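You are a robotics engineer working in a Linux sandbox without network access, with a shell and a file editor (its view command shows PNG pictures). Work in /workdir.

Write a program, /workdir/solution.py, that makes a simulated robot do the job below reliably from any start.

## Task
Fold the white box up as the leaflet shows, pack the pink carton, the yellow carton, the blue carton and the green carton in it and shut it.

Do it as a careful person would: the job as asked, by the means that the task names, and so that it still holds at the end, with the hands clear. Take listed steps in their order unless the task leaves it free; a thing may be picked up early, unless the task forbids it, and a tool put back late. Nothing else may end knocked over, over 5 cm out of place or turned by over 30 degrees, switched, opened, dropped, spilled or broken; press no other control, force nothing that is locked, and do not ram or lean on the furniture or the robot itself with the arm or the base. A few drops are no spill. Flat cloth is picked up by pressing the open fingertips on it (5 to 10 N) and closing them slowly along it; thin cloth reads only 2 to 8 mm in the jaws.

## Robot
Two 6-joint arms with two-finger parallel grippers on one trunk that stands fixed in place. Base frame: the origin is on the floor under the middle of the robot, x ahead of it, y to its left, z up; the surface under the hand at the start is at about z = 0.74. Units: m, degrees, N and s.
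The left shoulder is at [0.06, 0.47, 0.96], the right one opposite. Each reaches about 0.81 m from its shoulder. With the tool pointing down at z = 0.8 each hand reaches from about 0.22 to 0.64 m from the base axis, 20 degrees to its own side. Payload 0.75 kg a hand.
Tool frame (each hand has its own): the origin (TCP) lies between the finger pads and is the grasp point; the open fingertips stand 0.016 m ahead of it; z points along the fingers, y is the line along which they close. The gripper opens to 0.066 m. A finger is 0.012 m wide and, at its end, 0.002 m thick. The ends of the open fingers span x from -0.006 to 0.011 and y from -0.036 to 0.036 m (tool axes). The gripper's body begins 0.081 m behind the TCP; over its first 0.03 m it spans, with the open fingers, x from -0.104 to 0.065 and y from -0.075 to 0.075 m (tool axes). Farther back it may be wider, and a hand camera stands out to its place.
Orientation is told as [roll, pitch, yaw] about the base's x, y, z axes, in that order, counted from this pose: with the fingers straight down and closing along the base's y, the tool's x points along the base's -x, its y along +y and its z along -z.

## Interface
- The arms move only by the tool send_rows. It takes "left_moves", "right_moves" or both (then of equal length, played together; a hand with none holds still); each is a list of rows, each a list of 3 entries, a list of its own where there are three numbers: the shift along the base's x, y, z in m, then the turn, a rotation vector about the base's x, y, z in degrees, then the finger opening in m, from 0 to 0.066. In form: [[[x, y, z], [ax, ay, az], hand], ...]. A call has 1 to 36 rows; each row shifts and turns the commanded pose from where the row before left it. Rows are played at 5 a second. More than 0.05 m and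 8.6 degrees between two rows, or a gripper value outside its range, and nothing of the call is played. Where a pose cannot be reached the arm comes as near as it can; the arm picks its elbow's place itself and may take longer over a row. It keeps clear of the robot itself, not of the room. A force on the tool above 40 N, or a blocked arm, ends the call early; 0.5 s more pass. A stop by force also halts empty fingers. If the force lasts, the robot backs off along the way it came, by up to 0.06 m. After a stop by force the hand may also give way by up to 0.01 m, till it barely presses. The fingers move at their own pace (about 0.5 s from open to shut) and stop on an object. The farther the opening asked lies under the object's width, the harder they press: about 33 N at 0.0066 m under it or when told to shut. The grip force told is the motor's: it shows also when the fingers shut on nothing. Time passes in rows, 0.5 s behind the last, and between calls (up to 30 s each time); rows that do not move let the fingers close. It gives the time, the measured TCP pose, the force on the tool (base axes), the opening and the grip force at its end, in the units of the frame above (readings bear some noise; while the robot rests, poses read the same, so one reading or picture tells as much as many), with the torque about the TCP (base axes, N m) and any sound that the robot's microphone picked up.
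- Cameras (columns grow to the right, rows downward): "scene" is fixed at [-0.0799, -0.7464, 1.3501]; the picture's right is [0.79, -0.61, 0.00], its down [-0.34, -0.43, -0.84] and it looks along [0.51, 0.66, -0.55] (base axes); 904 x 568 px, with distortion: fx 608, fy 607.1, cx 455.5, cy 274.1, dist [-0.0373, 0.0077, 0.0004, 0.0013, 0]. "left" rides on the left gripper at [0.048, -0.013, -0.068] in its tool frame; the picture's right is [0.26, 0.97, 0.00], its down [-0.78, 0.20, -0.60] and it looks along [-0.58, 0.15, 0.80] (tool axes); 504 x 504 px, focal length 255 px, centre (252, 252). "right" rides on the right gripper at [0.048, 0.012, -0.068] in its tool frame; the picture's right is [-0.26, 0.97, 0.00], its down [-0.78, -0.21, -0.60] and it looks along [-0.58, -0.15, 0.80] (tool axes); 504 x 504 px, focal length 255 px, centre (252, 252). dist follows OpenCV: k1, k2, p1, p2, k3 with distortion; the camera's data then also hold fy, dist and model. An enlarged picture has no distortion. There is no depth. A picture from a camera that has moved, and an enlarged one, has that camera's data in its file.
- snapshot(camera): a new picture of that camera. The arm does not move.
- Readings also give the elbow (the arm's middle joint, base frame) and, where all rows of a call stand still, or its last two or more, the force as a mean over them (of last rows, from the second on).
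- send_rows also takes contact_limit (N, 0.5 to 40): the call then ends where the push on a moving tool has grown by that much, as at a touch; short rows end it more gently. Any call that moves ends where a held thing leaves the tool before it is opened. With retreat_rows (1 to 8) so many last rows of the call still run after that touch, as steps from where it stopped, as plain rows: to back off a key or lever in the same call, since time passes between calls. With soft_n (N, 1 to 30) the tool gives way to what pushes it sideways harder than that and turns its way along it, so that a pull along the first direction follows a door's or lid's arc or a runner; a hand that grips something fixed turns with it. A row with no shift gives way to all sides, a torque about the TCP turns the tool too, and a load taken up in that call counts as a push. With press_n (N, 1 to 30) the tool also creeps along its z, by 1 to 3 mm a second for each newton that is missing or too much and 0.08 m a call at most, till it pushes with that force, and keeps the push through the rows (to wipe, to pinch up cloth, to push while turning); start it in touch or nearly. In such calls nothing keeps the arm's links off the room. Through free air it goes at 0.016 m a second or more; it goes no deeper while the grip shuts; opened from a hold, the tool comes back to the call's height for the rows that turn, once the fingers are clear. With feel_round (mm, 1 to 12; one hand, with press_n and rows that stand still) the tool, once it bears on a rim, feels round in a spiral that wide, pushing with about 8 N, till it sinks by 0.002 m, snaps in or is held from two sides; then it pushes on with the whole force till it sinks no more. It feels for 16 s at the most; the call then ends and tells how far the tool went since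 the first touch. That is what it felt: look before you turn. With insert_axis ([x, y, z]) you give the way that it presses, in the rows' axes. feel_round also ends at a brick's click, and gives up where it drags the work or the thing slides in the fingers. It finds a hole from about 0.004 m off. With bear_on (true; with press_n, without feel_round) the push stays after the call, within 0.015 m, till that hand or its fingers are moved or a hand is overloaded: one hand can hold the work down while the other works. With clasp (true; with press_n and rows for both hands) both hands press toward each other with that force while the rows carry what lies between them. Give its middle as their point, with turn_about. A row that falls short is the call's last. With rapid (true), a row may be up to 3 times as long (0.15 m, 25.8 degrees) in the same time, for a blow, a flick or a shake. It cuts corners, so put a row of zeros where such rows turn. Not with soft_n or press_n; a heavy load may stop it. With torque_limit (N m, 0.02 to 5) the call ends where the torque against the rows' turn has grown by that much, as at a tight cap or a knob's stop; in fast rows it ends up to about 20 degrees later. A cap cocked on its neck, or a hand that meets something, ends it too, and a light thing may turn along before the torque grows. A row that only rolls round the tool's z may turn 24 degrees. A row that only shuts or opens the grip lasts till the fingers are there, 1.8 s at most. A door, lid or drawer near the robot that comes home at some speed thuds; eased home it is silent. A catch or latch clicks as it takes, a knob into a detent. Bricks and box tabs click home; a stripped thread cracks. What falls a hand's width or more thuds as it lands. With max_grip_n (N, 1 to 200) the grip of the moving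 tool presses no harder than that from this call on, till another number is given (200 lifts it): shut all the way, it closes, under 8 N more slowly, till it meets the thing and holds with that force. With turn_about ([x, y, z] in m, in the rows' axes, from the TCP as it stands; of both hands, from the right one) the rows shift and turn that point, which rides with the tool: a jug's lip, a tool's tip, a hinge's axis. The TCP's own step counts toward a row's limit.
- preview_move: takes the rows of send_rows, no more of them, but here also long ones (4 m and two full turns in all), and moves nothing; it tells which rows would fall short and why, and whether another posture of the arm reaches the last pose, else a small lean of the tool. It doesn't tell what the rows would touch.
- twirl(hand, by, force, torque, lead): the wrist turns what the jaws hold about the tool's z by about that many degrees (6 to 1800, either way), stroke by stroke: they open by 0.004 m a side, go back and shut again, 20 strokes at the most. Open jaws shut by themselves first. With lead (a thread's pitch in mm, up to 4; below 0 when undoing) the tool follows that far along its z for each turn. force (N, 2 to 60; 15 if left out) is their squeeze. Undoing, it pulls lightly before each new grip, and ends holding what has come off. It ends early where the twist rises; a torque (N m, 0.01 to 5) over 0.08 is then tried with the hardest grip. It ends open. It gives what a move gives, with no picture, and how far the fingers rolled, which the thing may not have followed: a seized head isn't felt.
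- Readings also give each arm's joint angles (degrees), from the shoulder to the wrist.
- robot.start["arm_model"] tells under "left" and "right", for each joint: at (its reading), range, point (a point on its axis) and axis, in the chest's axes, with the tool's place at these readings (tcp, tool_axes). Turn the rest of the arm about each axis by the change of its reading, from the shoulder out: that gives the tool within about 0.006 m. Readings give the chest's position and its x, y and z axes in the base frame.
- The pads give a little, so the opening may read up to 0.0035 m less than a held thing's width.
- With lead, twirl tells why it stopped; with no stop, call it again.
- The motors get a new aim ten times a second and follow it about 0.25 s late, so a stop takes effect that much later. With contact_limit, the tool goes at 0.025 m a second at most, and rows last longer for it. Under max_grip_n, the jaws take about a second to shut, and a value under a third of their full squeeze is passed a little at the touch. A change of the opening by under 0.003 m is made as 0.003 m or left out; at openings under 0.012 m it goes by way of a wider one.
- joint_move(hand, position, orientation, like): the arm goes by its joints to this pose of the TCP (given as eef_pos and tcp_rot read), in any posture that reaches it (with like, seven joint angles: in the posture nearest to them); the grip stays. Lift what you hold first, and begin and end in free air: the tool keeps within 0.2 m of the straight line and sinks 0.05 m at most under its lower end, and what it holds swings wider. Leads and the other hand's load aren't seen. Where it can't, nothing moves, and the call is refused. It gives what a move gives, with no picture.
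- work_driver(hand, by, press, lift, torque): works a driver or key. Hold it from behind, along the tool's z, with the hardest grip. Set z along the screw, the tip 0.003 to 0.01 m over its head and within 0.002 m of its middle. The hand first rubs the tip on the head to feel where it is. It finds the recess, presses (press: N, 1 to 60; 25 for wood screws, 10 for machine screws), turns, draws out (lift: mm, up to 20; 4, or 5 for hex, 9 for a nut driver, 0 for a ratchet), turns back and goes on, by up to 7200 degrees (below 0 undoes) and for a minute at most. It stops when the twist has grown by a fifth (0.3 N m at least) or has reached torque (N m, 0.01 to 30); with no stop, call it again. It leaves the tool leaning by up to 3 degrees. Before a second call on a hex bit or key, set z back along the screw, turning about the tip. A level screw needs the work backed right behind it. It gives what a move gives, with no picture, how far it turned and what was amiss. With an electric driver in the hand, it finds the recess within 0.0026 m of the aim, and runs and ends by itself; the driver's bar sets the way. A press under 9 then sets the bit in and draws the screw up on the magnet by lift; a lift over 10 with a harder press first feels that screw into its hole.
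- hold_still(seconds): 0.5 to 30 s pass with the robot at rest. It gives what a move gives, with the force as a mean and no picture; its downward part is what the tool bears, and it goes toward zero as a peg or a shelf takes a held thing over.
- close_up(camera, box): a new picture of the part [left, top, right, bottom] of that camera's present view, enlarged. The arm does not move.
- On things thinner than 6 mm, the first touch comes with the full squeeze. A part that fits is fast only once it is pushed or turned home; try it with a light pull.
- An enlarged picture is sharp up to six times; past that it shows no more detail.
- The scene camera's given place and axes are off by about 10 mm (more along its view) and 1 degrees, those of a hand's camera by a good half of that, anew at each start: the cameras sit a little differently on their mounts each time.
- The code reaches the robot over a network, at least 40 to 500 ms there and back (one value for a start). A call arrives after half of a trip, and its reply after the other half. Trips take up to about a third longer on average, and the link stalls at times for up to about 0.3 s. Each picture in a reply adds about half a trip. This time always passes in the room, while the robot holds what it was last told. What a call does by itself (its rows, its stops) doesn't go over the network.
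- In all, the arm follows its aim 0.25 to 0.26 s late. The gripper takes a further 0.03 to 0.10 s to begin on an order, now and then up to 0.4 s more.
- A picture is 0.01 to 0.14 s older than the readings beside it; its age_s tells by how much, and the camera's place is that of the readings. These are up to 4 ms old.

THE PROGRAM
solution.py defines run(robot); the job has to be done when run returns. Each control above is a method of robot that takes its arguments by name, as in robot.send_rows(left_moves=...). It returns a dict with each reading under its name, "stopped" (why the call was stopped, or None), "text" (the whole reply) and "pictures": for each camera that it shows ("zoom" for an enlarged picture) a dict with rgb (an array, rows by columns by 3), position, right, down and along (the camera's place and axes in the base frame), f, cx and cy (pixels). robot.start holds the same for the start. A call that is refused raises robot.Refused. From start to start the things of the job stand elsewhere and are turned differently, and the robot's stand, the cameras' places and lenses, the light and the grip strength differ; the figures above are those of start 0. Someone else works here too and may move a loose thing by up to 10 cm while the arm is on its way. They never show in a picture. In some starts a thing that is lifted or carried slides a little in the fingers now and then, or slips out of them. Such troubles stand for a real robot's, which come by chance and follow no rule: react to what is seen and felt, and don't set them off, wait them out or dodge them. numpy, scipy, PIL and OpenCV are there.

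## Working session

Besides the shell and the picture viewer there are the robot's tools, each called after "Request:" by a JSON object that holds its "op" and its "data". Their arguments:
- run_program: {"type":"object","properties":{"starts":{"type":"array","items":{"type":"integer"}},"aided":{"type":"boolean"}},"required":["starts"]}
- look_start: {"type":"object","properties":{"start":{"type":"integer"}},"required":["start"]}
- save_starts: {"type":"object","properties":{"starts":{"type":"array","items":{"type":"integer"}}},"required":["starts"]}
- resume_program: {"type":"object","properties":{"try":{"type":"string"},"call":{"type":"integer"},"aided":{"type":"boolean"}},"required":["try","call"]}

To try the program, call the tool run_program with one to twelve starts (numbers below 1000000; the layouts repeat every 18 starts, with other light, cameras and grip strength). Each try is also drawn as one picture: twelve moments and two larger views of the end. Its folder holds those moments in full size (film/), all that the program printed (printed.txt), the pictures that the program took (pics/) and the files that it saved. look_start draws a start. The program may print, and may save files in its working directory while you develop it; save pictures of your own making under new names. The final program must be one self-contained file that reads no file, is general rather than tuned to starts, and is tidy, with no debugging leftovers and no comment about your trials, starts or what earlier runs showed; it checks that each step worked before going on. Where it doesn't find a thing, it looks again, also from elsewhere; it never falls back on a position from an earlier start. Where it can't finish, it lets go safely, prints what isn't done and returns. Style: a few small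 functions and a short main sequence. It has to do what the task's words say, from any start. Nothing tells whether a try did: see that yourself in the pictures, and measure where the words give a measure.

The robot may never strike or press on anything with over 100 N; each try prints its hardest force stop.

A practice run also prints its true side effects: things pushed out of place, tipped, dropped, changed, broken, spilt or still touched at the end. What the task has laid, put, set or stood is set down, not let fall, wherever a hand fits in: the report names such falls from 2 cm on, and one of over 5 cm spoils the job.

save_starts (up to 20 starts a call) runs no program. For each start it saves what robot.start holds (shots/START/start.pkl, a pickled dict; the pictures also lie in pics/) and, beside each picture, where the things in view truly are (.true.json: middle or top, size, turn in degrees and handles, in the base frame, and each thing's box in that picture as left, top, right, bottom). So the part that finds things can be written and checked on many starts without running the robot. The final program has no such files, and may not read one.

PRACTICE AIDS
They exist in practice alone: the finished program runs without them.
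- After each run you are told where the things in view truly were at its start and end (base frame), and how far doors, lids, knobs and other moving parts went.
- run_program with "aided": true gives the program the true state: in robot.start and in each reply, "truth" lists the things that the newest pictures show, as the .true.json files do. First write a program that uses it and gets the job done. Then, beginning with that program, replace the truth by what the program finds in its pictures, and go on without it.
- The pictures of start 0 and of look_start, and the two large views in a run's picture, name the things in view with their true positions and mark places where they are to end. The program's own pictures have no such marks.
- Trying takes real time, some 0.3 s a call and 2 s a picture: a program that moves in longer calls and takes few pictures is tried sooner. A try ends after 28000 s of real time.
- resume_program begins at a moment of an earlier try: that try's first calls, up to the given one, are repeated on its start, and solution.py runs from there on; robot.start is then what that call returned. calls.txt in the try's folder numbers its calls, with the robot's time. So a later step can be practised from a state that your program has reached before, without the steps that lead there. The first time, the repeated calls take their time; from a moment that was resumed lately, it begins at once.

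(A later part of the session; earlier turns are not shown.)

```bash
cd /workdir && wc -l src/*.py && cat src/a_base.py
```

```text
  618 src/a_base.py
  238 src/b_cell.py
  235 src/b_room.py
  177 src/c_fold.py
  210 src/d_walls.py
  116 src/e_pack.py
  152 src/f_lid.py
   39 src/g_main.py
 1785 total
"""Fold the white mailer box, pack the four cartons in it and shut it.

Lengths are in mm, angles in degrees, forces in N. The box's own axes: x to its right side,
y to its back wall, z up. A hand's pose is that of the point midway between its fingertips.
"""
import re
from collections import namedtuple
from functools import reduce
from itertools import product

import cv2
import numpy as np
from scipy.ndimage import map_coordinates, maximum_filter
from scipy.optimize import least_squares
from scipy.spatial.transform import Rotation

X, Y, Z = np.eye(3)


class Failed(Exception):
    """A step that could not be done."""


class Stopped(Failed):
    """A move that the robot cut short."""


# ---------------------------------------------------------------- geometry

def sin(a):
    return np.sin(np.radians(a))


def cos(a):
    return np.cos(np.radians(a))


def atan2(y, x):
    return np.degrees(np.arctan2(y, x))


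def wrap(a):
    return (a + 180) % 360 - 180


def unit(v):
    return np.asarray(v, float) / np.linalg.norm(v)


def heading(angle):
    return np.array([cos(angle), sin(angle)])


def level(angle):
    return np.array([cos(angle), sin(angle), 0])


def turn(vector):
    """Rotation matrix of a rotation vector."""
    return cv2.Rodrigues(np.radians(np.asarray(vector, float)))[0]


def turn_vector(R):
    return Rotation.from_matrix(R).as_rotvec(degrees=True)


def pointing_down(across):
    """Axes of a hand that points down and closes along this level direction."""
    return np.column_stack([np.cross(across, -Z), across, -Z])


def leaning_toward(way, lean):
    """Axes of a hand whose fingers slant this way, its camera under them."""
    return turn(Z * way) @ turn(Y * -lean) @ pointing_down(Y)


# ---------------------------------------------------------------- the arms

SHOULDER = {'left': np.array([60., 470, 960]), 'right': np.array([60., -470, 960])}
UPPER_ARM, FOREARM, WRIST, CRANK = 305.9, 300.0, 200.0, 11.31
WRIST_TO_TOOL = np.array([[0., 0, 1], [0, 1, 0], [-1, 0, 0]])
TIPS = np.array([3.6, 0, 16])
STIFFNESS = np.array([86, 530, 455, 100, 400, 100])  # N m per radian
OPEN = 66
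PLATFORM_EDGE, PLATFORM_Z = 180, (770, 840)  # the robot's own platform overhangs the table

# press: force that the hand is to exert; finger: which fingertip exerts it (-1 or 1, 0 for both);
# squeeze: how much narrower than the gap the fingers are told to be.
Pose = namedtuple('Pose', 'p R gap press finger squeeze', defaults=(np.zeros(3), 0, 0))


def forward(hand, q):
    F = turn(Z * q[0]) @ turn(Y * (q[1] + q[2] - 90))
    R = F @ turn(X * q[3]) @ turn(Y * q[4]) @ turn(X * q[5]) @ WRIST_TO_TOOL
    elbow = SHOULDER[hand] + turn(Z * q[0]) @ turn(Y * (q[1] + CRANK)) @ Z * UPPER_ARM
    return elbow + F[:, 0] * FOREARM + R @ (Z * WRIST + TIPS), R


def wrist_from_shoulder(hand, p, R):
    return p - R @ (Z * WRIST + TIPS) - SHOULDER[hand]


def inverse(hand, p, R, near=None):
    """Joint angles for a pose, or for many: those nearest to `near`, else those with the plain wrist."""
    x, y, z = wrist_from_shoulder(hand, p, R).T
    d = np.sqrt(x * x + y * y + z * z)
    up, down = (np.degrees(np.arccos(np.clip((a * a + d * d - b * b) / (2 * a * d), -1, 1)))
                for a, b in ((UPPER_ARM, FOREARM), (FOREARM, UPPER_ARM)))
    waist, slope = atan2(y, x), down - atan2(z, np.hypot(x, y))
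    forearm = Rotation.from_euler('ZY', np.array([waist, slope]).T, degrees=True).as_matrix()
    W = (WRIST_TO_TOOL @ R.swapaxes(-1, -2) @ forearm).T
    q = np.array([waist, 90 + slope - down - up - CRANK, up + down + CRANK, atan2(W[1, 0], -W[2, 0]),
                  atan2(np.hypot(*W[1:, 0]), W[0, 0]), atan2(W[0, 1], W[0, 2])]).T
    if near is None:
        return q
    flipped = q * [1, 1, 1, 1, -1, 1] + [0, 0, 0, 180, 0, 180]
    return min((near + wrap(c - near) for c in (q, flipped)), key=lambda c: abs(c - near).sum())


def hand_balls(pose):
    """The middles and radii of balls that fill a hand."""
    g = pose.gap / 2
    balls = np.array([(x, k * y, -back, radius) for k in (1, -1) for x, y, back, radius in (
        (0, g, 2, 4), (0, g, 16, 12), (-4, 1.1 * g, 61, 30), (-8, 40, 104, 37), (48, 12, 90, 16))]
        + [(-80, 0, -115, 26), (0, 0, -155, 42), (0, 0, -216, 42)])
    return pose.p[..., None, :] + balls[:, :3] @ pose.R.swapaxes(-1, -2), balls[:, 3]


def reach_to_spare(hand, pose):
    """By about how much a pose could shift before the arm is stretched or at a joint's end."""
    q = inverse(hand, pose.p, pose.R).T
    joints = np.min([68 - q[1], 174 - q[2], q[4] - 9, 122 - q[4], 168 - abs(q[3]), 168 - abs(q[5])], 0)
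    return np.minimum(592 - np.linalg.norm(wrist_from_shoulder(hand, pose.p, pose.R), axis=-1), 4 * joints)


def off_platform(points):
    x, z = points[..., 0] - PLATFORM_EDGE, np.maximum(points[..., 2] - PLATFORM_Z[1], PLATFORM_Z[0] - points[..., 2])
    return np.hypot(np.maximum(x, 0), np.maximum(z, 0)) + np.minimum(np.maximum(x, z), 0)


def between_hands(a, b):
    """The room between two hands in these poses."""
    (p, r), (q, s) = hand_balls(a), hand_balls(b)
    return (np.linalg.norm(p[:, None] - q, axis=-1) - r[:, None] - s).min()


def joint_play(q):
    """How far the joints sag under the arm's weight, and how far they trail for their friction."""
    hand = (turn(Y * (q[1] + q[2] - 90)) @ turn(X * q[3]) @ turn(Y * q[4]))[0, 0]
    elbow = 0.0152 * FOREARM * sin(q[1] + q[2]) + 0.745 * hand
    shoulder = elbow + 0.0309 * UPPER_ARM * sin(q[1] + CRANK)
    return (np.array([0, 0.11 * shoulder, 0.15 * elbow, 0, 0, 0]),
            np.array([0.19, 0.43 + 0.028 * abs(shoulder), 0.47, 0.2, 0.18, 0.2]))


def joint_give(hand, q, pose):
    """How far the joints' aims must lie beyond the joints for the hand to press as the pose asks."""
    def finger(angles):
        p, R = forward(hand, angles)
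        return p + R[:, 1] * pose.finger * pose.gap / 2
    levers = np.array([finger(q + e * 0.1) - finger(q) for e in np.eye(6)]) / np.radians(0.1) / 1000
    return np.degrees(levers @ pose.press / STIFFNESS)


class Arm:
    """One arm: its readings, and the rows that bring it to a pose in spite of its soft joints."""

    def __init__(self, hand, reply):
        self.hand = hand
        self.offset = np.zeros(6)
        self.read(reply)
        self.restart(min(OPEN, round(self.opening)))
        self.aim = self.tool(self.q - joint_play(self.q)[0])

    def tool(self, q):
        p, R = forward(self.hand, q)
        return p - R @ TIPS, R

    def read(self, reply):
        R = Rotation.from_euler('xyz', reply[self.hand + '_tcp_rot'], degrees=True).as_matrix() * [-1, 1, -1]
        p = np.array(reply[self.hand + '_eef_pos']) * 1000 + R @ TIPS
        m = -1 if self.hand == 'left' else 1
        self.q = inverse(self.hand, p, R, np.delete(reply[self.hand + '_joint angles'], 2) * [m, 1, 1, m, 1, m])
        self.opening = reply[self.hand + '_finger_gap'] * 1000
        self.grip = reply[self.hand + '_finger_force']
        self.force = np.array(reply[self.hand + '_force'])

    def restart(self, gap):
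        """Go on from where the arm is, as the robot does after a stop."""
        self.want, self.driven, self.trail = self.q.copy(), self.q.copy(), np.zeros(6)
        self.aim, self.adrift = self.tool(self.q), True
        self.last = self.pose()._replace(gap=gap)

    def trim(self):
        """In free air: put the aim right by part of what the hand is off its goal."""
        (p, R), (p0, R0) = self.tool(self.q), self.tool(self.want)
        k, self.adrift = 1 if self.adrift else 0.6, False
        self.aim = self.aim[0] + k * (p - p0), turn(k * turn_vector(R @ R0.T)) @ self.aim[1]

    def pose(self):
        return Pose(*forward(self.hand, self.q + self.offset), self.opening)

    def misreading(self):
        """How far the hand is from where the robot takes it to be, near the platform."""
        q = inverse(self.hand, np.array([255, -150, 745]), pointing_down(X))
        true, read = (p - R[:, 2] * 100 for p, R in (forward(self.hand, q), forward(self.hand, q - self.offset)))
        return true - read

    def goal(self):
        p, R = forward(self.hand, self.want + self.offset)
        return self.last._replace(p=p, R=R)

    def steps(self, poses, shift, angle):
        """The path through these poses, in steps of one row."""
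        a, out = self.goal(), []
        for b in poses:
            w = turn_vector(b.R @ a.R.T)
            n = int(max(np.linalg.norm(b.p - a.p) / shift, np.linalg.norm(w) / angle) + 0.999) or 1
            out += [Pose(a.p + (b.p - a.p) * k, turn(w * k) @ a.R, a.gap + (b.gap - a.gap) * k,
                         a.press + (b.press - a.press) * k, b.finger or a.finger, b.squeeze)
                    for k in np.arange(1, n + 1) / n]
            a = b
        return out

    def row(self, pose):
        wrist = wrist_from_shoulder(self.hand, pose.p, pose.R)
        p = pose.p - wrist * max(0, 1 - 598 / np.linalg.norm(wrist))
        self.want = inverse(self.hand, p, pose.R, self.want + self.offset) - self.offset
        self.trail = np.clip(self.trail + (self.want - self.driven) / 0.05, -1, 1)
        self.driven, self.last = self.want, pose
        give, (sag, play) = joint_give(self.hand, self.want, pose), joint_play(self.want)
        load = give / 0.06 * (np.linalg.norm(pose.press) > 15)
        q = self.want + give - sag + np.clip(self.trail + load, -1, 1) * play
        before, self.aim = self.aim, self.tool(q)
        return ((self.aim[0] - before[0]) / 1000, turn_vector(self.aim[1] @ before[1].T),
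                float(np.clip(pose.gap - pose.squeeze, 0, OPEN)) / 1000)


# ---------------------------------------------------------------- the box as a model

CARD, HALF_CARD = 3, 1.5
SLOT_X, SLOT_Y = (35, 71), (-76.5, -72.5)
Panel = namedtuple('Panel', 'parent crease outward outline')


def make_panels():
    """The panels of the flat blank, parents first."""
    def both(*half):
        return np.array([*half, *((-x, y) for x, y in half[::-1])], float)

    panels = {
        'base': Panel(None, (0, 0), (0, 1), both((96.5, -81.5), (96.5, 81.5))),
        'front wall': Panel('base', (0, -81.5), (0, -1), both((97.3, -135.5), (97.3, -81.5))),
        'wall top': Panel('front wall', (0, -135), (0, -1), both((93, -141.5), (93, -135))),
        'inner wall': Panel('wall top', (0, -141.5), (0, -1), both((90, -193.5), (93, -141.5))),
        'back wall': Panel('base', (0, 81.5), (0, 1), both((97, 81.5), (97, 135))),
        'lid': Panel('back wall', (0, 135), (0, 1), both((92.2, 135), (92.2, 287.2))),
        'lid flap': Panel('lid', (0, 287.2), (0, 1), both((86.7, 287.2), (75.3, 331.5)))}
    right = {
        'side': ('base', (96.5, 0), (1, 0), [(96.5, -78.5), (149.5, -78.5), (149.5, 78.5), (96.5, 78.5)]),
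        'front ear': ('side', (123, -78.5), (0, -1),
                      [(99.5, -138.5), (138, -138.5), (148, -117), (148, -78.5), (99.5, -78.5)]),
        'back ear': ('side', (123, 78.5), (0, 1),
                     [(99.5, 78.5), (148, 78.5), (148, 117), (138, 138.5), (99.5, 138.5)]),
        'lid wing': ('lid', (92.2, 210), (1, 0),
                     [(92.2, 139.3), (107.6, 146), (119.8, 159), (129.2, 174.3), (136.7, 190), (136.7, 264),
                      (92.2, 280.3)])}
    for side, k in (('left ', -1), ('right ', 1)):
        for name, (parent, crease, outward, outline) in right.items():
            panels[side + name] = Panel(side + parent if parent == 'side' else parent, (k * crease[0], crease[1]),
                                        (k * outward[0], outward[1]), (np.array(outline) * [k, 1])[::k])
    return panels


PANELS = make_panels()
NAMES = list(PANELS)


def carried_by(creases):
    """The numbers of the panels that turn with any of these creases."""
    def carried(name):
        return name is not None and (name in creases or carried(PANELS[name].parent))
    return [i for i, name in enumerate(NAMES) if carried(name)]


def bounds(outline):
    """The planes round a panel, its two faces first: their outward normals and their distances."""
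    sides = np.roll(outline, -1, 0) - outline
    normals = sides[:, ::-1] * [1, -1] / np.linalg.norm(sides, axis=1)[:, None]
    return np.vstack([Z, -Z, np.insert(normals, 2, 0, 1)]), np.r_[HALF_CARD, HALF_CARD, (outline * normals).sum(1)]


BOUNDS = [bounds(panel.outline) for panel in PANELS.values()]


def on_blank(xy):
    return any((normals[2:, :2] @ xy < distances[2:]).all() for normals, distances in BOUNDS)


def make_rims():
    """Points along the rims of all panels' faces: their panel, their place in the blank, and the rim's direction."""
    rows = [[0, k * x, y, HALF_CARD, 1, 0, 0] for k in (1, -1) for x in range(38, 70, 5) for y in SLOT_Y]
    for i, (name, panel) in enumerate(PANELS.items()):
        for a, b in zip(panel.outline, np.roll(panel.outline, -1, 0)):
            count = int(np.linalg.norm(b - a) / 5)
            for p in a + (b - a) * (np.arange(count)[:, None] + 0.5) / max(count, 1):
                if not (name == 'inner wall' and p[1] < -193 and SLOT_X[0] - 2 < abs(p[0]) < SLOT_X[1] + 2):
                    rows += [[i, *p, z, *unit(b - a), 0] for z in (HALF_CARD, -HALF_CARD)]
    rows = np.array(rows)
    return rows[:, 0].astype(int), rows[:, 1:4], rows[:, 4:]


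RIM_PANEL, RIM_POINT, RIM_ALONG = make_rims()
# For each plane round each panel, whether it is white: faces and folds are, cut edges are brown.
WHITE = [np.array([True, True, *(on_blank((a + b) / 2 + n[:2]) for a, b, n in
                                 zip(panel.outline, np.roll(panel.outline, -1, 0), normals[2:]))])
         for panel, (normals, _) in zip(PANELS.values(), BOUNDS)]


def place_panels(centre, yaw, angles):
    """For each panel, the turn and shift that take its middle plane from the flat blank to its place."""
    Rs, shifts = [turn(Z * yaw)], [centre + Z * HALF_CARD]
    for name, angle in zip(NAMES[1:], angles):
        panel = PANELS[name]
        parent, crease = NAMES.index(panel.parent), np.array([*panel.crease, 0])
        bend = turn(np.array([panel.outward[1], -panel.outward[0], 0]) * angle)
        shifts.append(shifts[parent] + Rs[parent] @ (crease - bend @ crease))
        Rs.append(Rs[parent] @ bend)
    return np.array(Rs), np.array(shifts)


def rim_points(Rs, shifts, k):
    return np.einsum('nij,nj->ni', Rs[RIM_PANEL[k]], RIM_POINT[k]) + shifts[RIM_PANEL[k]]


def cast_rays(Rs, shifts, eye, points):
    """For the rays from the eye through these points: 1 where they meet white card, and how far before the point."""
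    nearest, white = np.full(len(points), np.inf), np.zeros(len(points), int)
    for i, (normals, distances) in enumerate(BOUNDS):
        start, rays = (eye - shifts[i]) @ Rs[i], (points - eye) @ Rs[i]
        slope = normals @ rays.T + 1e-12
        t = (distances - normals @ start)[:, None] / slope
< truncated lines 353-365 >
...namedtuple('Camera', 'R eye f centre')
SIZE = 504
TIP_CORNERS = np.array([[5.2, -33, 0], [-5.1, -33, 0], [-5.1, 33, 0], [5.2, 33, 0]])
# The ways in which the flanks of each open finger leave its end, as the right hand's camera sees them.
FLANKS = np.array([[[-39, 22.5], [-8.2, 44]], [[21, 40], [45, 4]]])


def pixels(camera, points):
    d = (points - camera.eye) @ camera.R
    return camera.centre + camera.f * d[..., :2] / np.maximum(d[..., 2:], 1)


def brightness(picture):
    """Log brightness, in which an edge is as high in shadow as in light, and brown is dark."""
    return cv2.GaussianBlur(np.log(picture['rgb'] @ np.float32([0.05, 0.25, 0.7]) + 25), (0, 0), 0.8)


def sample(image, uv):
    return map_coordinates(image, [uv[..., 1], uv[..., 0]], order=1, mode='nearest')


def find_steps(image, uv, normals, reach):
    """How far along each normal the best step from bright to dark lies, and its height."""
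    s = np.arange(-reach - 1, reach + 1.1, 0.5)
    values = sample(image, uv[:, None] + normals[:, None] * s[:, None])
    drop, s = values[:, :-4] - values[:, 4:], s[2:-2]
    k = np.clip((drop * np.exp(-0.5 * (s / reach) ** 2)).argmax(1), 1, len(s) - 2)
    a, b, c = (drop[np.arange(len(k)), k + j] for j in (-1, 0, 1))
    return s[k] + np.clip(0.25 * (a - c) / np.minimum(a - 2 * b + c, -1e-6), -0.5, 0.5), b


def edge_maps(image, radius):
    """For each of 24 directions, whether the picture steps down that way within so many pixels."""
    dx, dy = (cv2.Sobel(image, -1, *order, scale=-1 / 8) for order in ((1, 0), (0, 1)))
    disc = cv2.getStructuringElement(cv2.MORPH_ELLIPSE, (2 * radius + 1,) * 2)
    steps = (dx * c + dy * s - 2 * abs(dx * s - dy * c)
             for c, s in np.float32([(cos(a), sin(a)) for a in range(0, 360, 15)]))
    return np.array([cv2.GaussianBlur(cv2.dilate(np.clip(step / 0.035 - 0.3, 0, 1), disc), (0, 0), radius / 2)
                     for step in steps])


def edge_response(maps, uv, normals):
    cells, way = np.int32(np.clip(uv + 0.5, 0, SIZE - 1)), atan2(normals[..., 1], normals[..., 0])
    return maps[np.int32(way / 15 + 24.5) % 24, cells[..., 1], cells[..., 0]]


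def finger_edges(corners):
    """Points along the flank, end and flank of each open finger, given its end's corners, and their inward normals."""
    corners = corners.reshape(-1, 2, 2, 2)
    outlines = np.concatenate([corners[:, :, :1] + FLANKS[:, :1], corners, corners[:, :, 1:] + FLANKS[:, 1:]], 2)
    t = np.diff(outlines, axis=2)[..., None, :]
    uv = outlines[:, :, :3, None] + t * np.linspace(0.13, 0.87, 12)[:, None]
    return uv, t[..., ::-1] * [-1, 1] / np.linalg.norm(t, axis=-1, keepdims=True) + 0 * uv


def find_corners(image, corners, reach):
    """The corners of the fingers' ends where their edges meet in the picture, and the share of edges found."""
    uv, normals = (v.reshape(-1, 2) for v in finger_edges(corners))
    gap, height = find_steps(image, uv, normals, reach)
    lines = np.array([cv2.fitLine(np.float32(points), cv2.DIST_HUBER, 0, 0.01, 0.01).reshape(2, 2)
                      for points in (uv + normals * gap[:, None]).reshape(6, -1, 2)], float)
    return np.array([a[1] + a[0] * np.linalg.lstsq(np.column_stack([a[0], -b[0]]), b[1] - a[1], rcond=None)[0][0]
                     for a, b in zip(lines[[0, 1, 3, 4]], lines[[1, 2, 4, 5]])]), (height > 0.25).mean()


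Mount = namedtuple('Mount', 'camera clear misfit')


def find_mount(arm, picture):
    """Where the camera sits on the hand, from the open fingertips, and which pixels they leave clear."""
    p, R = forward(arm.hand, arm.q)
    axes = np.column_stack([picture['right'], picture['down'], picture['along']])
    camera = Camera(R.T @ axes, (np.array(picture['position']) * 1000 - p) @ R, picture['f'],
                    np.array([picture['cx'], picture['cy']]) - 0.5)
    k = 1 if arm.hand == 'right' else -1
    image = brightness(picture)[:, ::k].copy()

    def corners_from(eye):
        return (pixels(camera._replace(eye=eye), TIP_CORNERS * [1, k, 1]) - camera.centre) * [k, 1] + camera.centre

    eyes = camera.eye + np.mgrid[-18:19:1.5, -18:19:1.5, -18:19:2].reshape(3, -1).T
    scores = edge_response(edge_maps(image, 3), *finger_edges(corners_from(eyes[:, None]))).sum((1, 2, 3))
    corners = corners_from(eyes[scores.argmax()])
    for reach in (6, 4, 3):
        corners, share = find_corners(image, corners, reach)
    fit = least_squares(lambda eye: (corners_from(eye) - corners).ravel(), camera.eye, loss='soft_l1')
    clear = np.ones(image.shape, np.uint8)
    for (a, b), (u, v) in zip(corners_from(fit.x).reshape(2, 2, 2), FLANKS):
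        cv2.fillPoly(clear, [np.int32([a + 15 * u, a, b, b + 15 * v])], 0)
    clear = cv2.erode(clear, np.ones((15, 15), np.uint8))[:, ::k] > 0
    return Mount(camera._replace(eye=fit.x), clear, abs(fit.fun).max() + 5 * (1 - share))


# ---------------------------------------------------------------- where everything is

# The estimate: per arm six joint offsets and the camera's tilt on its mount; the box's place and yaw;
# the creases' angles; and the small error that each picture's pose has of its own.
ARM_PART = {'right': slice(0, 9), 'left': slice(9, 18)}
CENTRE, YAW, ANGLES, JITTER = slice(18, 21), 21, slice(22, 36), slice(36, 42)
PLACE = [18, 19, YAW]
ARM_SPREAD, JITTER_SPREAD = [1.2, 0.7, 0.7, 2, 1.5, 2, 0.6, 0.6, 0.6], [0.3, 0.3, 0.3, 0.15, 0.15, 0.15]


def angle_index(name):
    return ANGLES.start + NAMES.index(name) - 1


Fit = namedtuple('Fit', 'score share x covariance expected found')


def shows_crease(fit, name):
    """Whether the picture bears out the angle of this crease."""
    expected, found = (np.isin(RIM_PANEL[k], carried_by([name])).sum() for k in (fit.expected, fit.found))
    return found >= max(8, 0.44 * expected)


def bent(x, name, angle):
    return np.where(np.arange(len(x)) == angle_index(name), angle, x)


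class View:
    """What a hand's camera sees from one pose, and how well an estimate agrees with its picture."""

    def __init__(self, hand, q, mount, x, other_hand, picture=None):
        self.hand, self.q, self.mount = hand, q.copy(), mount
        camera = self.camera(x)
        grid = np.moveaxis(np.mgrid[2:SIZE:4, 2:SIZE:4][::-1], 0, -1)
        rays = np.insert((grid - camera.centre) / camera.f, 2, 1, -1) @ camera.R.T
        rays /= np.linalg.norm(rays, axis=-1, keepdims=True)
        free = np.all([camera.eye[0] + rays[..., 0] / np.minimum(rays[..., 2], -0.01) * (z - camera.eye[2])
                       > PLATFORM_EDGE + 10 for z in PLATFORM_Z], 0)
        for middle, radius in zip(*hand_balls(other_hand)):
            middle = middle - camera.eye
            free &= rays @ middle < np.sqrt(max(middle @ middle - (radius + 14) ** 2, 0))
        self.clear = np.pad((free & mount.clear[2::4, 2::4])[1:-1, 1:-1], 1)
        if picture:
            self.rgb, self.image = picture['rgb'], brightness(picture)
            self.brown = cv2.GaussianBlur(np.log(self.rgb + np.float32(20)) @ np.float32([1, 0, -1]), (0, 0), 1)

    def camera(self, x):
        part, jitter = x[ARM_PART[self.hand]], x[JITTER]
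        p, R = forward(self.hand, self.q + part[:6])
        R = turn(jitter[3:]) @ R @ turn(part[6:])
        return self.mount.camera._replace(R=R @ self.mount.camera.R, eye=p + jitter[:3] + R @ self.mount.camera.eye)

    def shows(self, uv):
        cells = np.int32(np.clip(uv, 0, SIZE - 1)) // 4
        return self.clear[cells[..., 1], cells[..., 0]]

    def edges(self, x, unsure=()):
        """The rims at which white ends: their numbers, points, ways from white to dark, and ways along them."""
        camera, (Rs, shifts) = self.camera(x), place_panels(x[CENTRE], x[YAW], x[ANGLES])
        points = rim_points(Rs, shifts, slice(None))
        along = np.einsum('nij,nj->ni', Rs[RIM_PANEL], RIM_ALONG)
        k = np.flatnonzero(~np.isin(RIM_PANEL, carried_by(unsure)))
        across = np.cross(along, points - camera.eye)
        across *= (np.linalg.norm(points - camera.eye, axis=1) / camera.f / np.linalg.norm(across, axis=1))[:, None]
        for width in (0.1, 1.6):
            (a, hidden), (b, covered) = (cast_rays(Rs, shifts, camera.eye, points[k] + across[k] * w)
                                         for w in (-width, width))
            across[k] *= (a - b)[:, None]
            k = k[a > b] if width > 1 else k[(a != b) & (np.maximum(hidden, covered) < 3)]
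        return k, points[k], across[k], along[k]

    def project(self, camera, points, out, along):
        """Pixels, normals in the picture, and weights (0 where an edge can't be seen)."""
        uv = pixels(camera, points)
        t = pixels(camera, points + along) - uv
        length = np.hypot(t[..., 0], t[..., 1]) + 1e-9
        normals = t[..., ::-1] * [1, -1] / length[..., None]
        width = ((pixels(camera, points + out) - uv) * normals).sum(-1)
        usable = self.shows(uv) & ((points - camera.eye) @ camera.R[:, 2] > 20)
        return uv, normals * np.sign(width)[..., None], usable * np.minimum(length, 1)

    def seen_edges(self, x, unsure=()):
        """The rims in sight: their numbers, pixels, normals and weights, and how the estimate moves them."""
        k, *edges = self.edges(x, unsure)
        uv, normals, weight = self.project(self.camera(x), *edges)
        k, uv, normals, weight = (v[weight > 0] for v in (k, uv, normals, weight))
        J, camera = np.zeros((len(k), len(x))), self.camera(x)
        points = rim_points(*place_panels(x[CENTRE], x[YAW], x[ANGLES]), k)
        for i, nudged in enumerate(x + np.eye(len(x)) * 0.01):
            moved = (pixels(camera, rim_points(*place_panels(nudged[CENTRE], nudged[YAW], nudged[ANGLES]), k))
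                     if CENTRE.start <= i < ANGLES.stop else pixels(self.camera(nudged), points))
            J[:, i] = ((moved - uv) * normals).sum(1) / 0.01
        return k, uv, normals, weight, J

    def doubt_left(self, x, covariance, wanted):
        """How unsure a picture from here would leave these parts of the estimate."""
        *_, weight, J = self.seen_edges(x)
        after = np.linalg.inv(np.linalg.inv(covariance) + J.T @ (J * weight[:, None]) / 25)
        return np.log(np.diag(after)[wanted]).sum() / 2

    def support(self, maps, *edges):
        uv, normals, weight = self.project(*edges)
        return (weight * (edge_response(maps, uv, normals) - 0.35)).sum(-1)

    def strip_support(self, x):
        """How much browner than their surroundings the cut edges are that face the camera."""
        camera, (Rs, shifts) = self.camera(x), place_panels(x[CENTRE], x[YAW], x[ANGLES])
        k = np.flatnonzero(RIM_POINT[:, 2] < 0)
        normals = Rs[RIM_PANEL[k]][:, :, 2]
        points = rim_points(Rs, shifts, k) + normals * HALF_CARD
        white, before = cast_rays(Rs, shifts, camera.eye, points)
        along = np.einsum('nij,nj->ni', Rs[RIM_PANEL[k]], RIM_ALONG[k])
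        uv, across, weight = self.project(camera, points, normals, along)
        width = abs(((pixels(camera, points + normals * CARD) - uv) * across).sum(1))
        beside = np.maximum(*(sample(self.brown, uv + across * (width[:, None] / 2 + 3) * side) for side in (1, -1)))
        return (weight * (np.clip(sample(self.brown, uv) - beside, 0, 0.15) - 0.02))[
            (white == 0) & (abs(before) < 1) & (width > 1.2)].sum()

    def likely_places(self, x, shift, angle, unsure=()):
        """Estimates with the box shifted and turned, by up to so much, to where the picture may show it."""
        camera, (_, points, out, along) = self.camera(x), self.edges(x, unsure)
        step, every = max(3, shift / 14), 1 + int(shift > 25) + int(shift > 60)
        maps = edge_maps(self.image, int(np.clip(0.7 * step * camera.f / (camera.eye[2] - x[CENTRE][2]), 3, 8)))
        grid, yaws = np.arange(-shift, shift + 0.1, step), np.arange(-angle, angle + 0.1, step * 0.4)
        shifts = np.stack([*np.meshgrid(grid, grid), np.zeros((len(grid),) * 2)], -1)
        scores = np.array([self.support(maps, camera, (points[::every] - x[CENTRE]) @ R + x[CENTRE] + shifts[:, :, None],
                                        out[::every] @ R, along[::every] @ R) for R in map(turn, np.outer(yaws, -Z))])
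        scores -= (shifts ** 2).sum(-1) / shift ** 2
        peaks = np.argwhere((scores == maximum_filter(scores, 3)) & (scores >= min(0.6 * scores.max(), scores.max())))
        for i, j, k in sorted(peaks, key=lambda peak: -scores[tuple(peak)])[:5]:
            guess = x.copy()
            guess[PLACE] += [*shifts[j, k, :2], yaws[i]]
            yield guess

    def likely_angles(self, x, name, low, high):
        """Estimates with a crease at the angles that the picture may show."""
        camera, maps = self.camera(x), edge_maps(self.image, 2)
        guesses = [bent(x, name, angle) for angle in np.arange(low, high + 0.1, 2)]
        scores = np.array([self.support(maps, camera, *self.edges(g)[1:]) + 8 * self.strip_support(g) for g in guesses])
        return [guesses[i] for i in np.argsort(-scores) if scores[i] == maximum_filter(scores, 7)[i]][:3]

    def fit(self, mean, covariance, x, unsure=()):
        """Kalman update from the cut edges, begun at x."""
        root = np.linalg.cholesky(covariance)
        z = np.linalg.solve(root, x - mean)
        for reach in (12, 8, 6, 4, 3, 3):
            k, uv, normals, seen, J = self.seen_edges(x, unsure)
            gap, height = find_steps(self.image, uv, normals, reach)
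            weight = seen * np.clip((height - 0.05) / 0.15, 0, 1) * self.shows(uv + normals * gap[:, None])
            J, step = J @ root, np.zeros(len(x))
            for scale in reach / np.array([1, 2, 4, 5]):
                w = weight / (1 + ((gap - J @ step) / scale) ** 2) ** 2 / max(2, reach / 1.5) ** 2
                information = J.T @ (J * w[:, None]) + np.eye(len(x))
                step = np.linalg.solve(information, J.T @ (w * gap) - z)
            z = z + step
            x = mean + root @ z
        found = (abs(gap - J @ step) < 1.5) & (height > 0.08)
        score = seen[found].sum() - 0.7 * seen[~found].sum() - z @ z / 3 + 10 * self.strip_support(x)
        return Fit(score, seen[found].sum() / (seen.sum() + 8), x, root @ np.linalg.inv(information) @ root.T, k, k[found])

    def search(self, mean, covariance, shift, angle, crease):
        """The best fit with the box within `shift` and `angle` of its place, and a crease anywhere in its range."""
        unsure, fits = [crease.name] if crease else [], []
        middle = bent(mean, crease.name, (crease.low + crease.high) / 2) if crease else mean
        for x in self.likely_places(mean, shift, angle, unsure):
            guesses = self.likely_angles(self.fit(mean, covariance, x, unsure).x, *crease) if crease else [x]
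            fits += [self.fit(middle, covariance, guess) for guess in guesses]
            best = max(fits, key=lambda fit: fit.score)
            if best.share > 0.8:
                break
        return best
```

```bash
cd /workdir && cat src/b_cell.py
```

```text
Crease = namedtuple('Crease', 'name low high')  # a crease whose angle is known to lie in this range only
PARK = {'left': Pose(np.array([300., 300, 950]), pointing_down(level(50)), OPEN),
        'right': Pose(np.array([310., -420, 950]), pointing_down(level(90)), OPEN)}


class Cell:
    """The robot's two arms, and what it knows of the box and of the things round it."""

    def __init__(self, robot):
        self.robot = robot
        self.reply = robot.hold_still(seconds=0.5)
        self.left, self.right = self.arms = [Arm(hand, self.reply) for hand in ('left', 'right')]
        self.mounts, self.obstacles, self.bad_places, self.table_edge, self.cartons = {}, [], [], 0, {}
        self.clicks, self.sight, self.fit = 0, None, None
        self.tallest = 55  # how high the card may stand, whatever the estimate says
        self.x = np.zeros(JITTER.stop)
        self.x[CENTRE], self.x[YAW] = (370, -190, 740), 180
        self.covariance = np.diag(np.square(ARM_SPREAD * 2 + [1, 1, 2, 1] + [0.2] * 14 + JITTER_SPREAD))

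    def at(self, x, y, z=0.0):
        """A point of the box's axes in the robot's."""
        return self.x[CENTRE] + self.way(x, y, z)

    def way(self, x, y, z=0.0):
        return turn(Z * self.x[YAW]) @ np.array([x, y, z], float)

    def angle(self, name):
        return self.x[angle_index(name)]

    def rims(self):
        return rim_points(*place_panels(self.x[CENTRE], self.x[YAW], self.x[ANGLES]), slice(None, None, 9))

    def sweep(self, crease):
        """Points that the card passes when this crease is folded."""
        k = np.flatnonzero(np.isin(RIM_PANEL, carried_by([crease])))[::9]
        return np.vstack([rim_points(*place_panels(x[CENTRE], x[YAW], x[ANGLES]), k)
                          for x in (bent(self.x, crease, angle) for angle in (15, 35, 60, 90))])

    def expect(self, name, angle, spread):
        self.forget(angle_index(name), spread)
        self.x[angle_index(name)] = angle

    def forget(self, index, spread):
        for i, s in np.broadcast(np.arange(len(self.x))[index], spread):
            self.covariance[i], self.covariance[:, i] = 0, 0
            self.covariance[i, i] = s * s

    def clearance(self, points):
        """How far these points are from the things that stand about."""
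        return reduce(np.minimum, (reduce(np.maximum, (points @ normal - distance for normal, distance in planes))
                                   for planes in self.obstacles), np.full(points.shape[:-1], 200.))

    def room(self, arm, pose):
        """By about how much a pose could shift and still be taken; one that presses needs the table under it."""
        middles, radii = hand_balls(pose)
        on_table = pose.p[..., 0] + pose.R[..., 0, 1] * pose.finger * pose.gap / 2 - self.table_edge
        free = np.minimum(self.clearance(middles), off_platform(middles - arm.misreading()))
        return np.min([reach_to_spare(arm.hand, pose), (free - radii).min(-1), on_table + 200 * (not pose.press.any())], 0)

    def other(self, arm):
        return self.left if arm is self.right else self.right

    def note(self, reply):
        self.reply = reply
        self.clicks += reply['text'].count('click')
        for arm in self.arms:
            arm.read(reply)

    def wait(self, seconds):
        self.note(self.robot.hold_still(seconds=seconds))

    def send(self, arm, steps, **options):
        """Send the rows for these steps; gives the steps that are left if the hand's grip on something is lost."""
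        rows, owners = [], []
        for k, (offset, spin, gap) in enumerate(map(arm.row, steps)):
            n = 1 + int(max(np.linalg.norm(offset) / 0.048, np.linalg.norm(spin) / 8.3))
            rows += [[(offset / n).tolist(), (spin / n).tolist(), gap]] * n
            owners += [k] * n
        for i in range(0, len(rows), 36):
            self.note(self.robot.send_rows(**{arm.hand + '_moves': rows[i:i + 36]}, **options))
            if self.reply['stopped'] or 'out of reach' in self.reply['text']:
                row = re.search(r'row (\d+)', self.reply['stopped'] or '')
                self.recover(arm)
                return steps[owners[min(i + int(row[1]) - 1 if row else i, len(rows) - 1)]:]
        return []

    def move(self, arm, poses, shift=28, angle=5.5, carrying=False, **options):
        """Go through these poses; a hand that is carrying something stops if it loses it. Tells if it got through."""
        for _ in range(1 if carrying else 6):
            poses = self.send(arm, arm.steps(poses, shift, angle), **options)
            if not poses:
                return True
        return False

    def recover(self, moved):
        """A stop ends what both arms were told. If only a grip was lost, the other hand presses again."""
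        stopped, other = self.reply['stopped'], self.other(moved)
        holding = other.goal()
        for arm in self.arms if stopped else [moved]:
            arm.restart(arm.last.gap)
        if not stopped or 'held thing' not in stopped:
            raise Stopped(f'the {moved.hand} hand cannot get where it is needed')
        if holding.press.any():
            self.move(other, [holding] * 2)

    def travel(self, arm, pose, margin=15, carrying=False):
        """Up over the box, across by the joints, and down to a pose in free air."""
        def above(step, height):
            middles, radii = hand_balls(step)
            return step._replace(p=step.p + Z * max(0, height - (middles[:, 2] - radii).min()), press=np.zeros(3))

        def path(height):
            start, end = above(arm.goal(), height), above(pose, height)
            q0, q1 = inverse(arm.hand, start.p, start.R, arm.want), inverse(arm.hand, end.p, end.R)
            return [start] + [above(Pose(*forward(arm.hand, q), pose.gap), height)
                              for q in np.linspace(q0, q1, int(abs(q1 - q0).max() / 12) + 2)[1:]]

        lowest = max(self.rims()[:, 2].max(), self.x[CENTRE][2] + self.tallest) + margin
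        across = max(map(path, lowest + np.array([0, 30, 60])),
                     key=lambda steps: min([8] + [self.room(arm, step) for step in steps[1:-1]]))
        kept = self.move(arm, across + [pose], shift=38, angle=7, carrying=carrying)
        if kept:
            arm.trim()
        return kept

    def park(self, arm):
        if np.linalg.norm(arm.goal().p - PARK[arm.hand].p) > 60:
            self.travel(arm, PARK[arm.hand])

    def view(self, arm, picture=None):
        picture = picture or self.robot.snapshot(camera=arm.hand)['pictures'][arm.hand]
        known = self.mounts.get(arm.hand)
        if not known or known.misfit > 3.5 and arm.opening > OPEN - 1:
            self.mounts[arm.hand] = min(filter(None, [known, find_mount(arm, picture)]), key=lambda m: m.misfit)
        return View(arm.hand, arm.q, self.mounts[arm.hand], self.x, self.other(arm).pose(), picture)

    def doubts(self, shift, angle, crease):
        """The estimate's covariance, if the box may have moved so far and this crease was bent."""
        variance = np.zeros(len(self.x))
        variance[PLACE] = np.square([shift, shift, angle]) / 4
        for i in carried_by([name for name in NAMES[1:] if self.angle(name) > 20]):
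            variance[angle_index(NAMES[i])] = 4
        if crease:
            variance[angle_index(crease.name)] = (crease.high - crease.low) ** 2 / 4
        return self.covariance + np.diag(variance)

    def look(self, arm, shift=24, angle=8, crease=None, moved=True, least=0.55, picture=None):
        """Take a picture, seek the box within `shift` and `angle` of its place, and tell whether it was found."""
        self.x[JITTER] = 0
        self.forget(JITTER, JITTER_SPREAD)
        self.sight = self.view(arm, picture)
        self.fit = self.sight.search(self.x, self.doubts(shift * moved, angle * moved, crease), shift, angle, crease)
        if self.fit.share < least or crease and not shows_crease(self.fit, crease.name):
            return False
        self.adopt_fit()
        return True

    def adopt_fit(self):
        self.x, self.covariance = self.fit.x, self.fit.covariance
        for arm in self.arms:
            arm.offset = self.x[ARM_PART[arm.hand]][:6].copy()

    def confirm(self, arm):
        """Look at the box from just above where the hand is about to work."""
        if not self.look(arm, 7, 2, least=0.42):
            raise Failed('the box is not where it was')

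    def most_telling(self, arm, poses, covariance, wanted, guesses):
        """Those poses that have room, in the order of the doubt that a picture from there would leave."""
        other, choices = self.other(arm).pose(), []
        for pose in poses:
            if self.room(arm, pose) > 8 and between_hands(pose, other) > 35:
                q = inverse(arm.hand, pose.p, pose.R)
                view = View(arm.hand, q - arm.offset, self.mounts[arm.hand], self.x, other)
                doubt = max(view.doubt_left(x, covariance, wanted) for x in guesses)
                choices.append((doubt + abs(q - arm.q).max() / 100, pose))
        return [pose for _, pose in sorted(choices, key=lambda choice: choice[0])]

    def viewpoints(self, arm, point, height, crease):
        wanted = PLACE + [angle_index(crease.name)] * 2 if crease else PLACE
        guesses = [bent(self.x, crease.name, a) for a in np.linspace(crease.low, crease.high, 3)] if crease else [self.x]
        axes = [turn(Z * spin) @ pointing_down(unit(arm.goal().R[:, 1] * [1, 1, 0])) for spin in (0, 70, -70)]
        poses = [Pose(self.at(*point, max(height, self.tallest + 25)) + R[:, 0] * 30 + (dx, dy, 0), R, OPEN)
                 for R, dx, dy in product(axes, (-80, 0, 80), (-80, 0, 80))]
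        return self.most_telling(arm, poses, self.doubts(20, 6, crease), wanted, guesses)

    def inspect(self, point=(0, 0), shift=20, angle=6, crease=None):
        """Look at this point of the box; then from elsewhere and more widely, till a fit is good or two agree."""
        wanted, doubtful = PLACE + ([angle_index(crease.name)] if crease else []), []
        for height, rank in ((160, 0), (190, 2), (230, 0), (230, 4), (260, 8)):
            poses = self.viewpoints(self.right, point, height, crease)
            if poses:
                self.travel(self.right, poses[min(rank, len(poses) - 1)])
                if self.look(self.right, shift, angle, crease):
                    return
                if self.fit.share > 0.35:
                    if any(abs(self.fit.x - x)[wanted].max() < 4 for x in doubtful):
                        return self.adopt_fit()
                    doubtful.append(self.fit.x)
                shift, angle = min(shift * 2.5, 130), min(angle * 2.5, 40)
                crease = crease and crease._replace(low=max(0, crease.low - 25), high=min(120, crease.high + 15))
            point = np.multiply(point, 0.6)
        raise Failed('the box is lost from sight')

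    def hands_off(self):
        """Let go of whatever the hands hold, and lift them clear."""
        for arm in self.arms:
            for _ in range(3):
                try:
                    pose = arm.pose()._replace(gap=min(OPEN, arm.opening + 14))
                    if pose.p[2] < self.x[CENTRE][2] + 150:
                        self.move(arm, [pose, pose, pose._replace(p=pose.p - pose.R[:, 2] * 45 + Z * 25)],
                                  shift=12, max_grip_n=200)
                    self.park(arm)
                    break
                except Stopped:
                    self.wait(1)

    def repeat(self, stroke, done, tries, what, crease=None):
        """Make a stroke till its work is done; after a mishap, let go and look at the box afresh."""
        for _ in range(tries):
            if done():
                return
            before = crease and self.angle(crease)
            try:
                stroke()
                if crease and self.angle(crease) < min(before + 2, 70):
                    self.bad_places.append(self.x[PLACE])
            except Failed as mishap:
                print(f'Trying again: {mishap}.')
                self.bad_places.append(self.x[PLACE])
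                self.hands_off()
                self.inspect(np.multiply(PANELS[crease].crease, 0.6) if crease else (0, 0), 45, 12,
                             Crease(crease, 0, 115) if crease else None)
        if not done():
            raise Failed(what)
```

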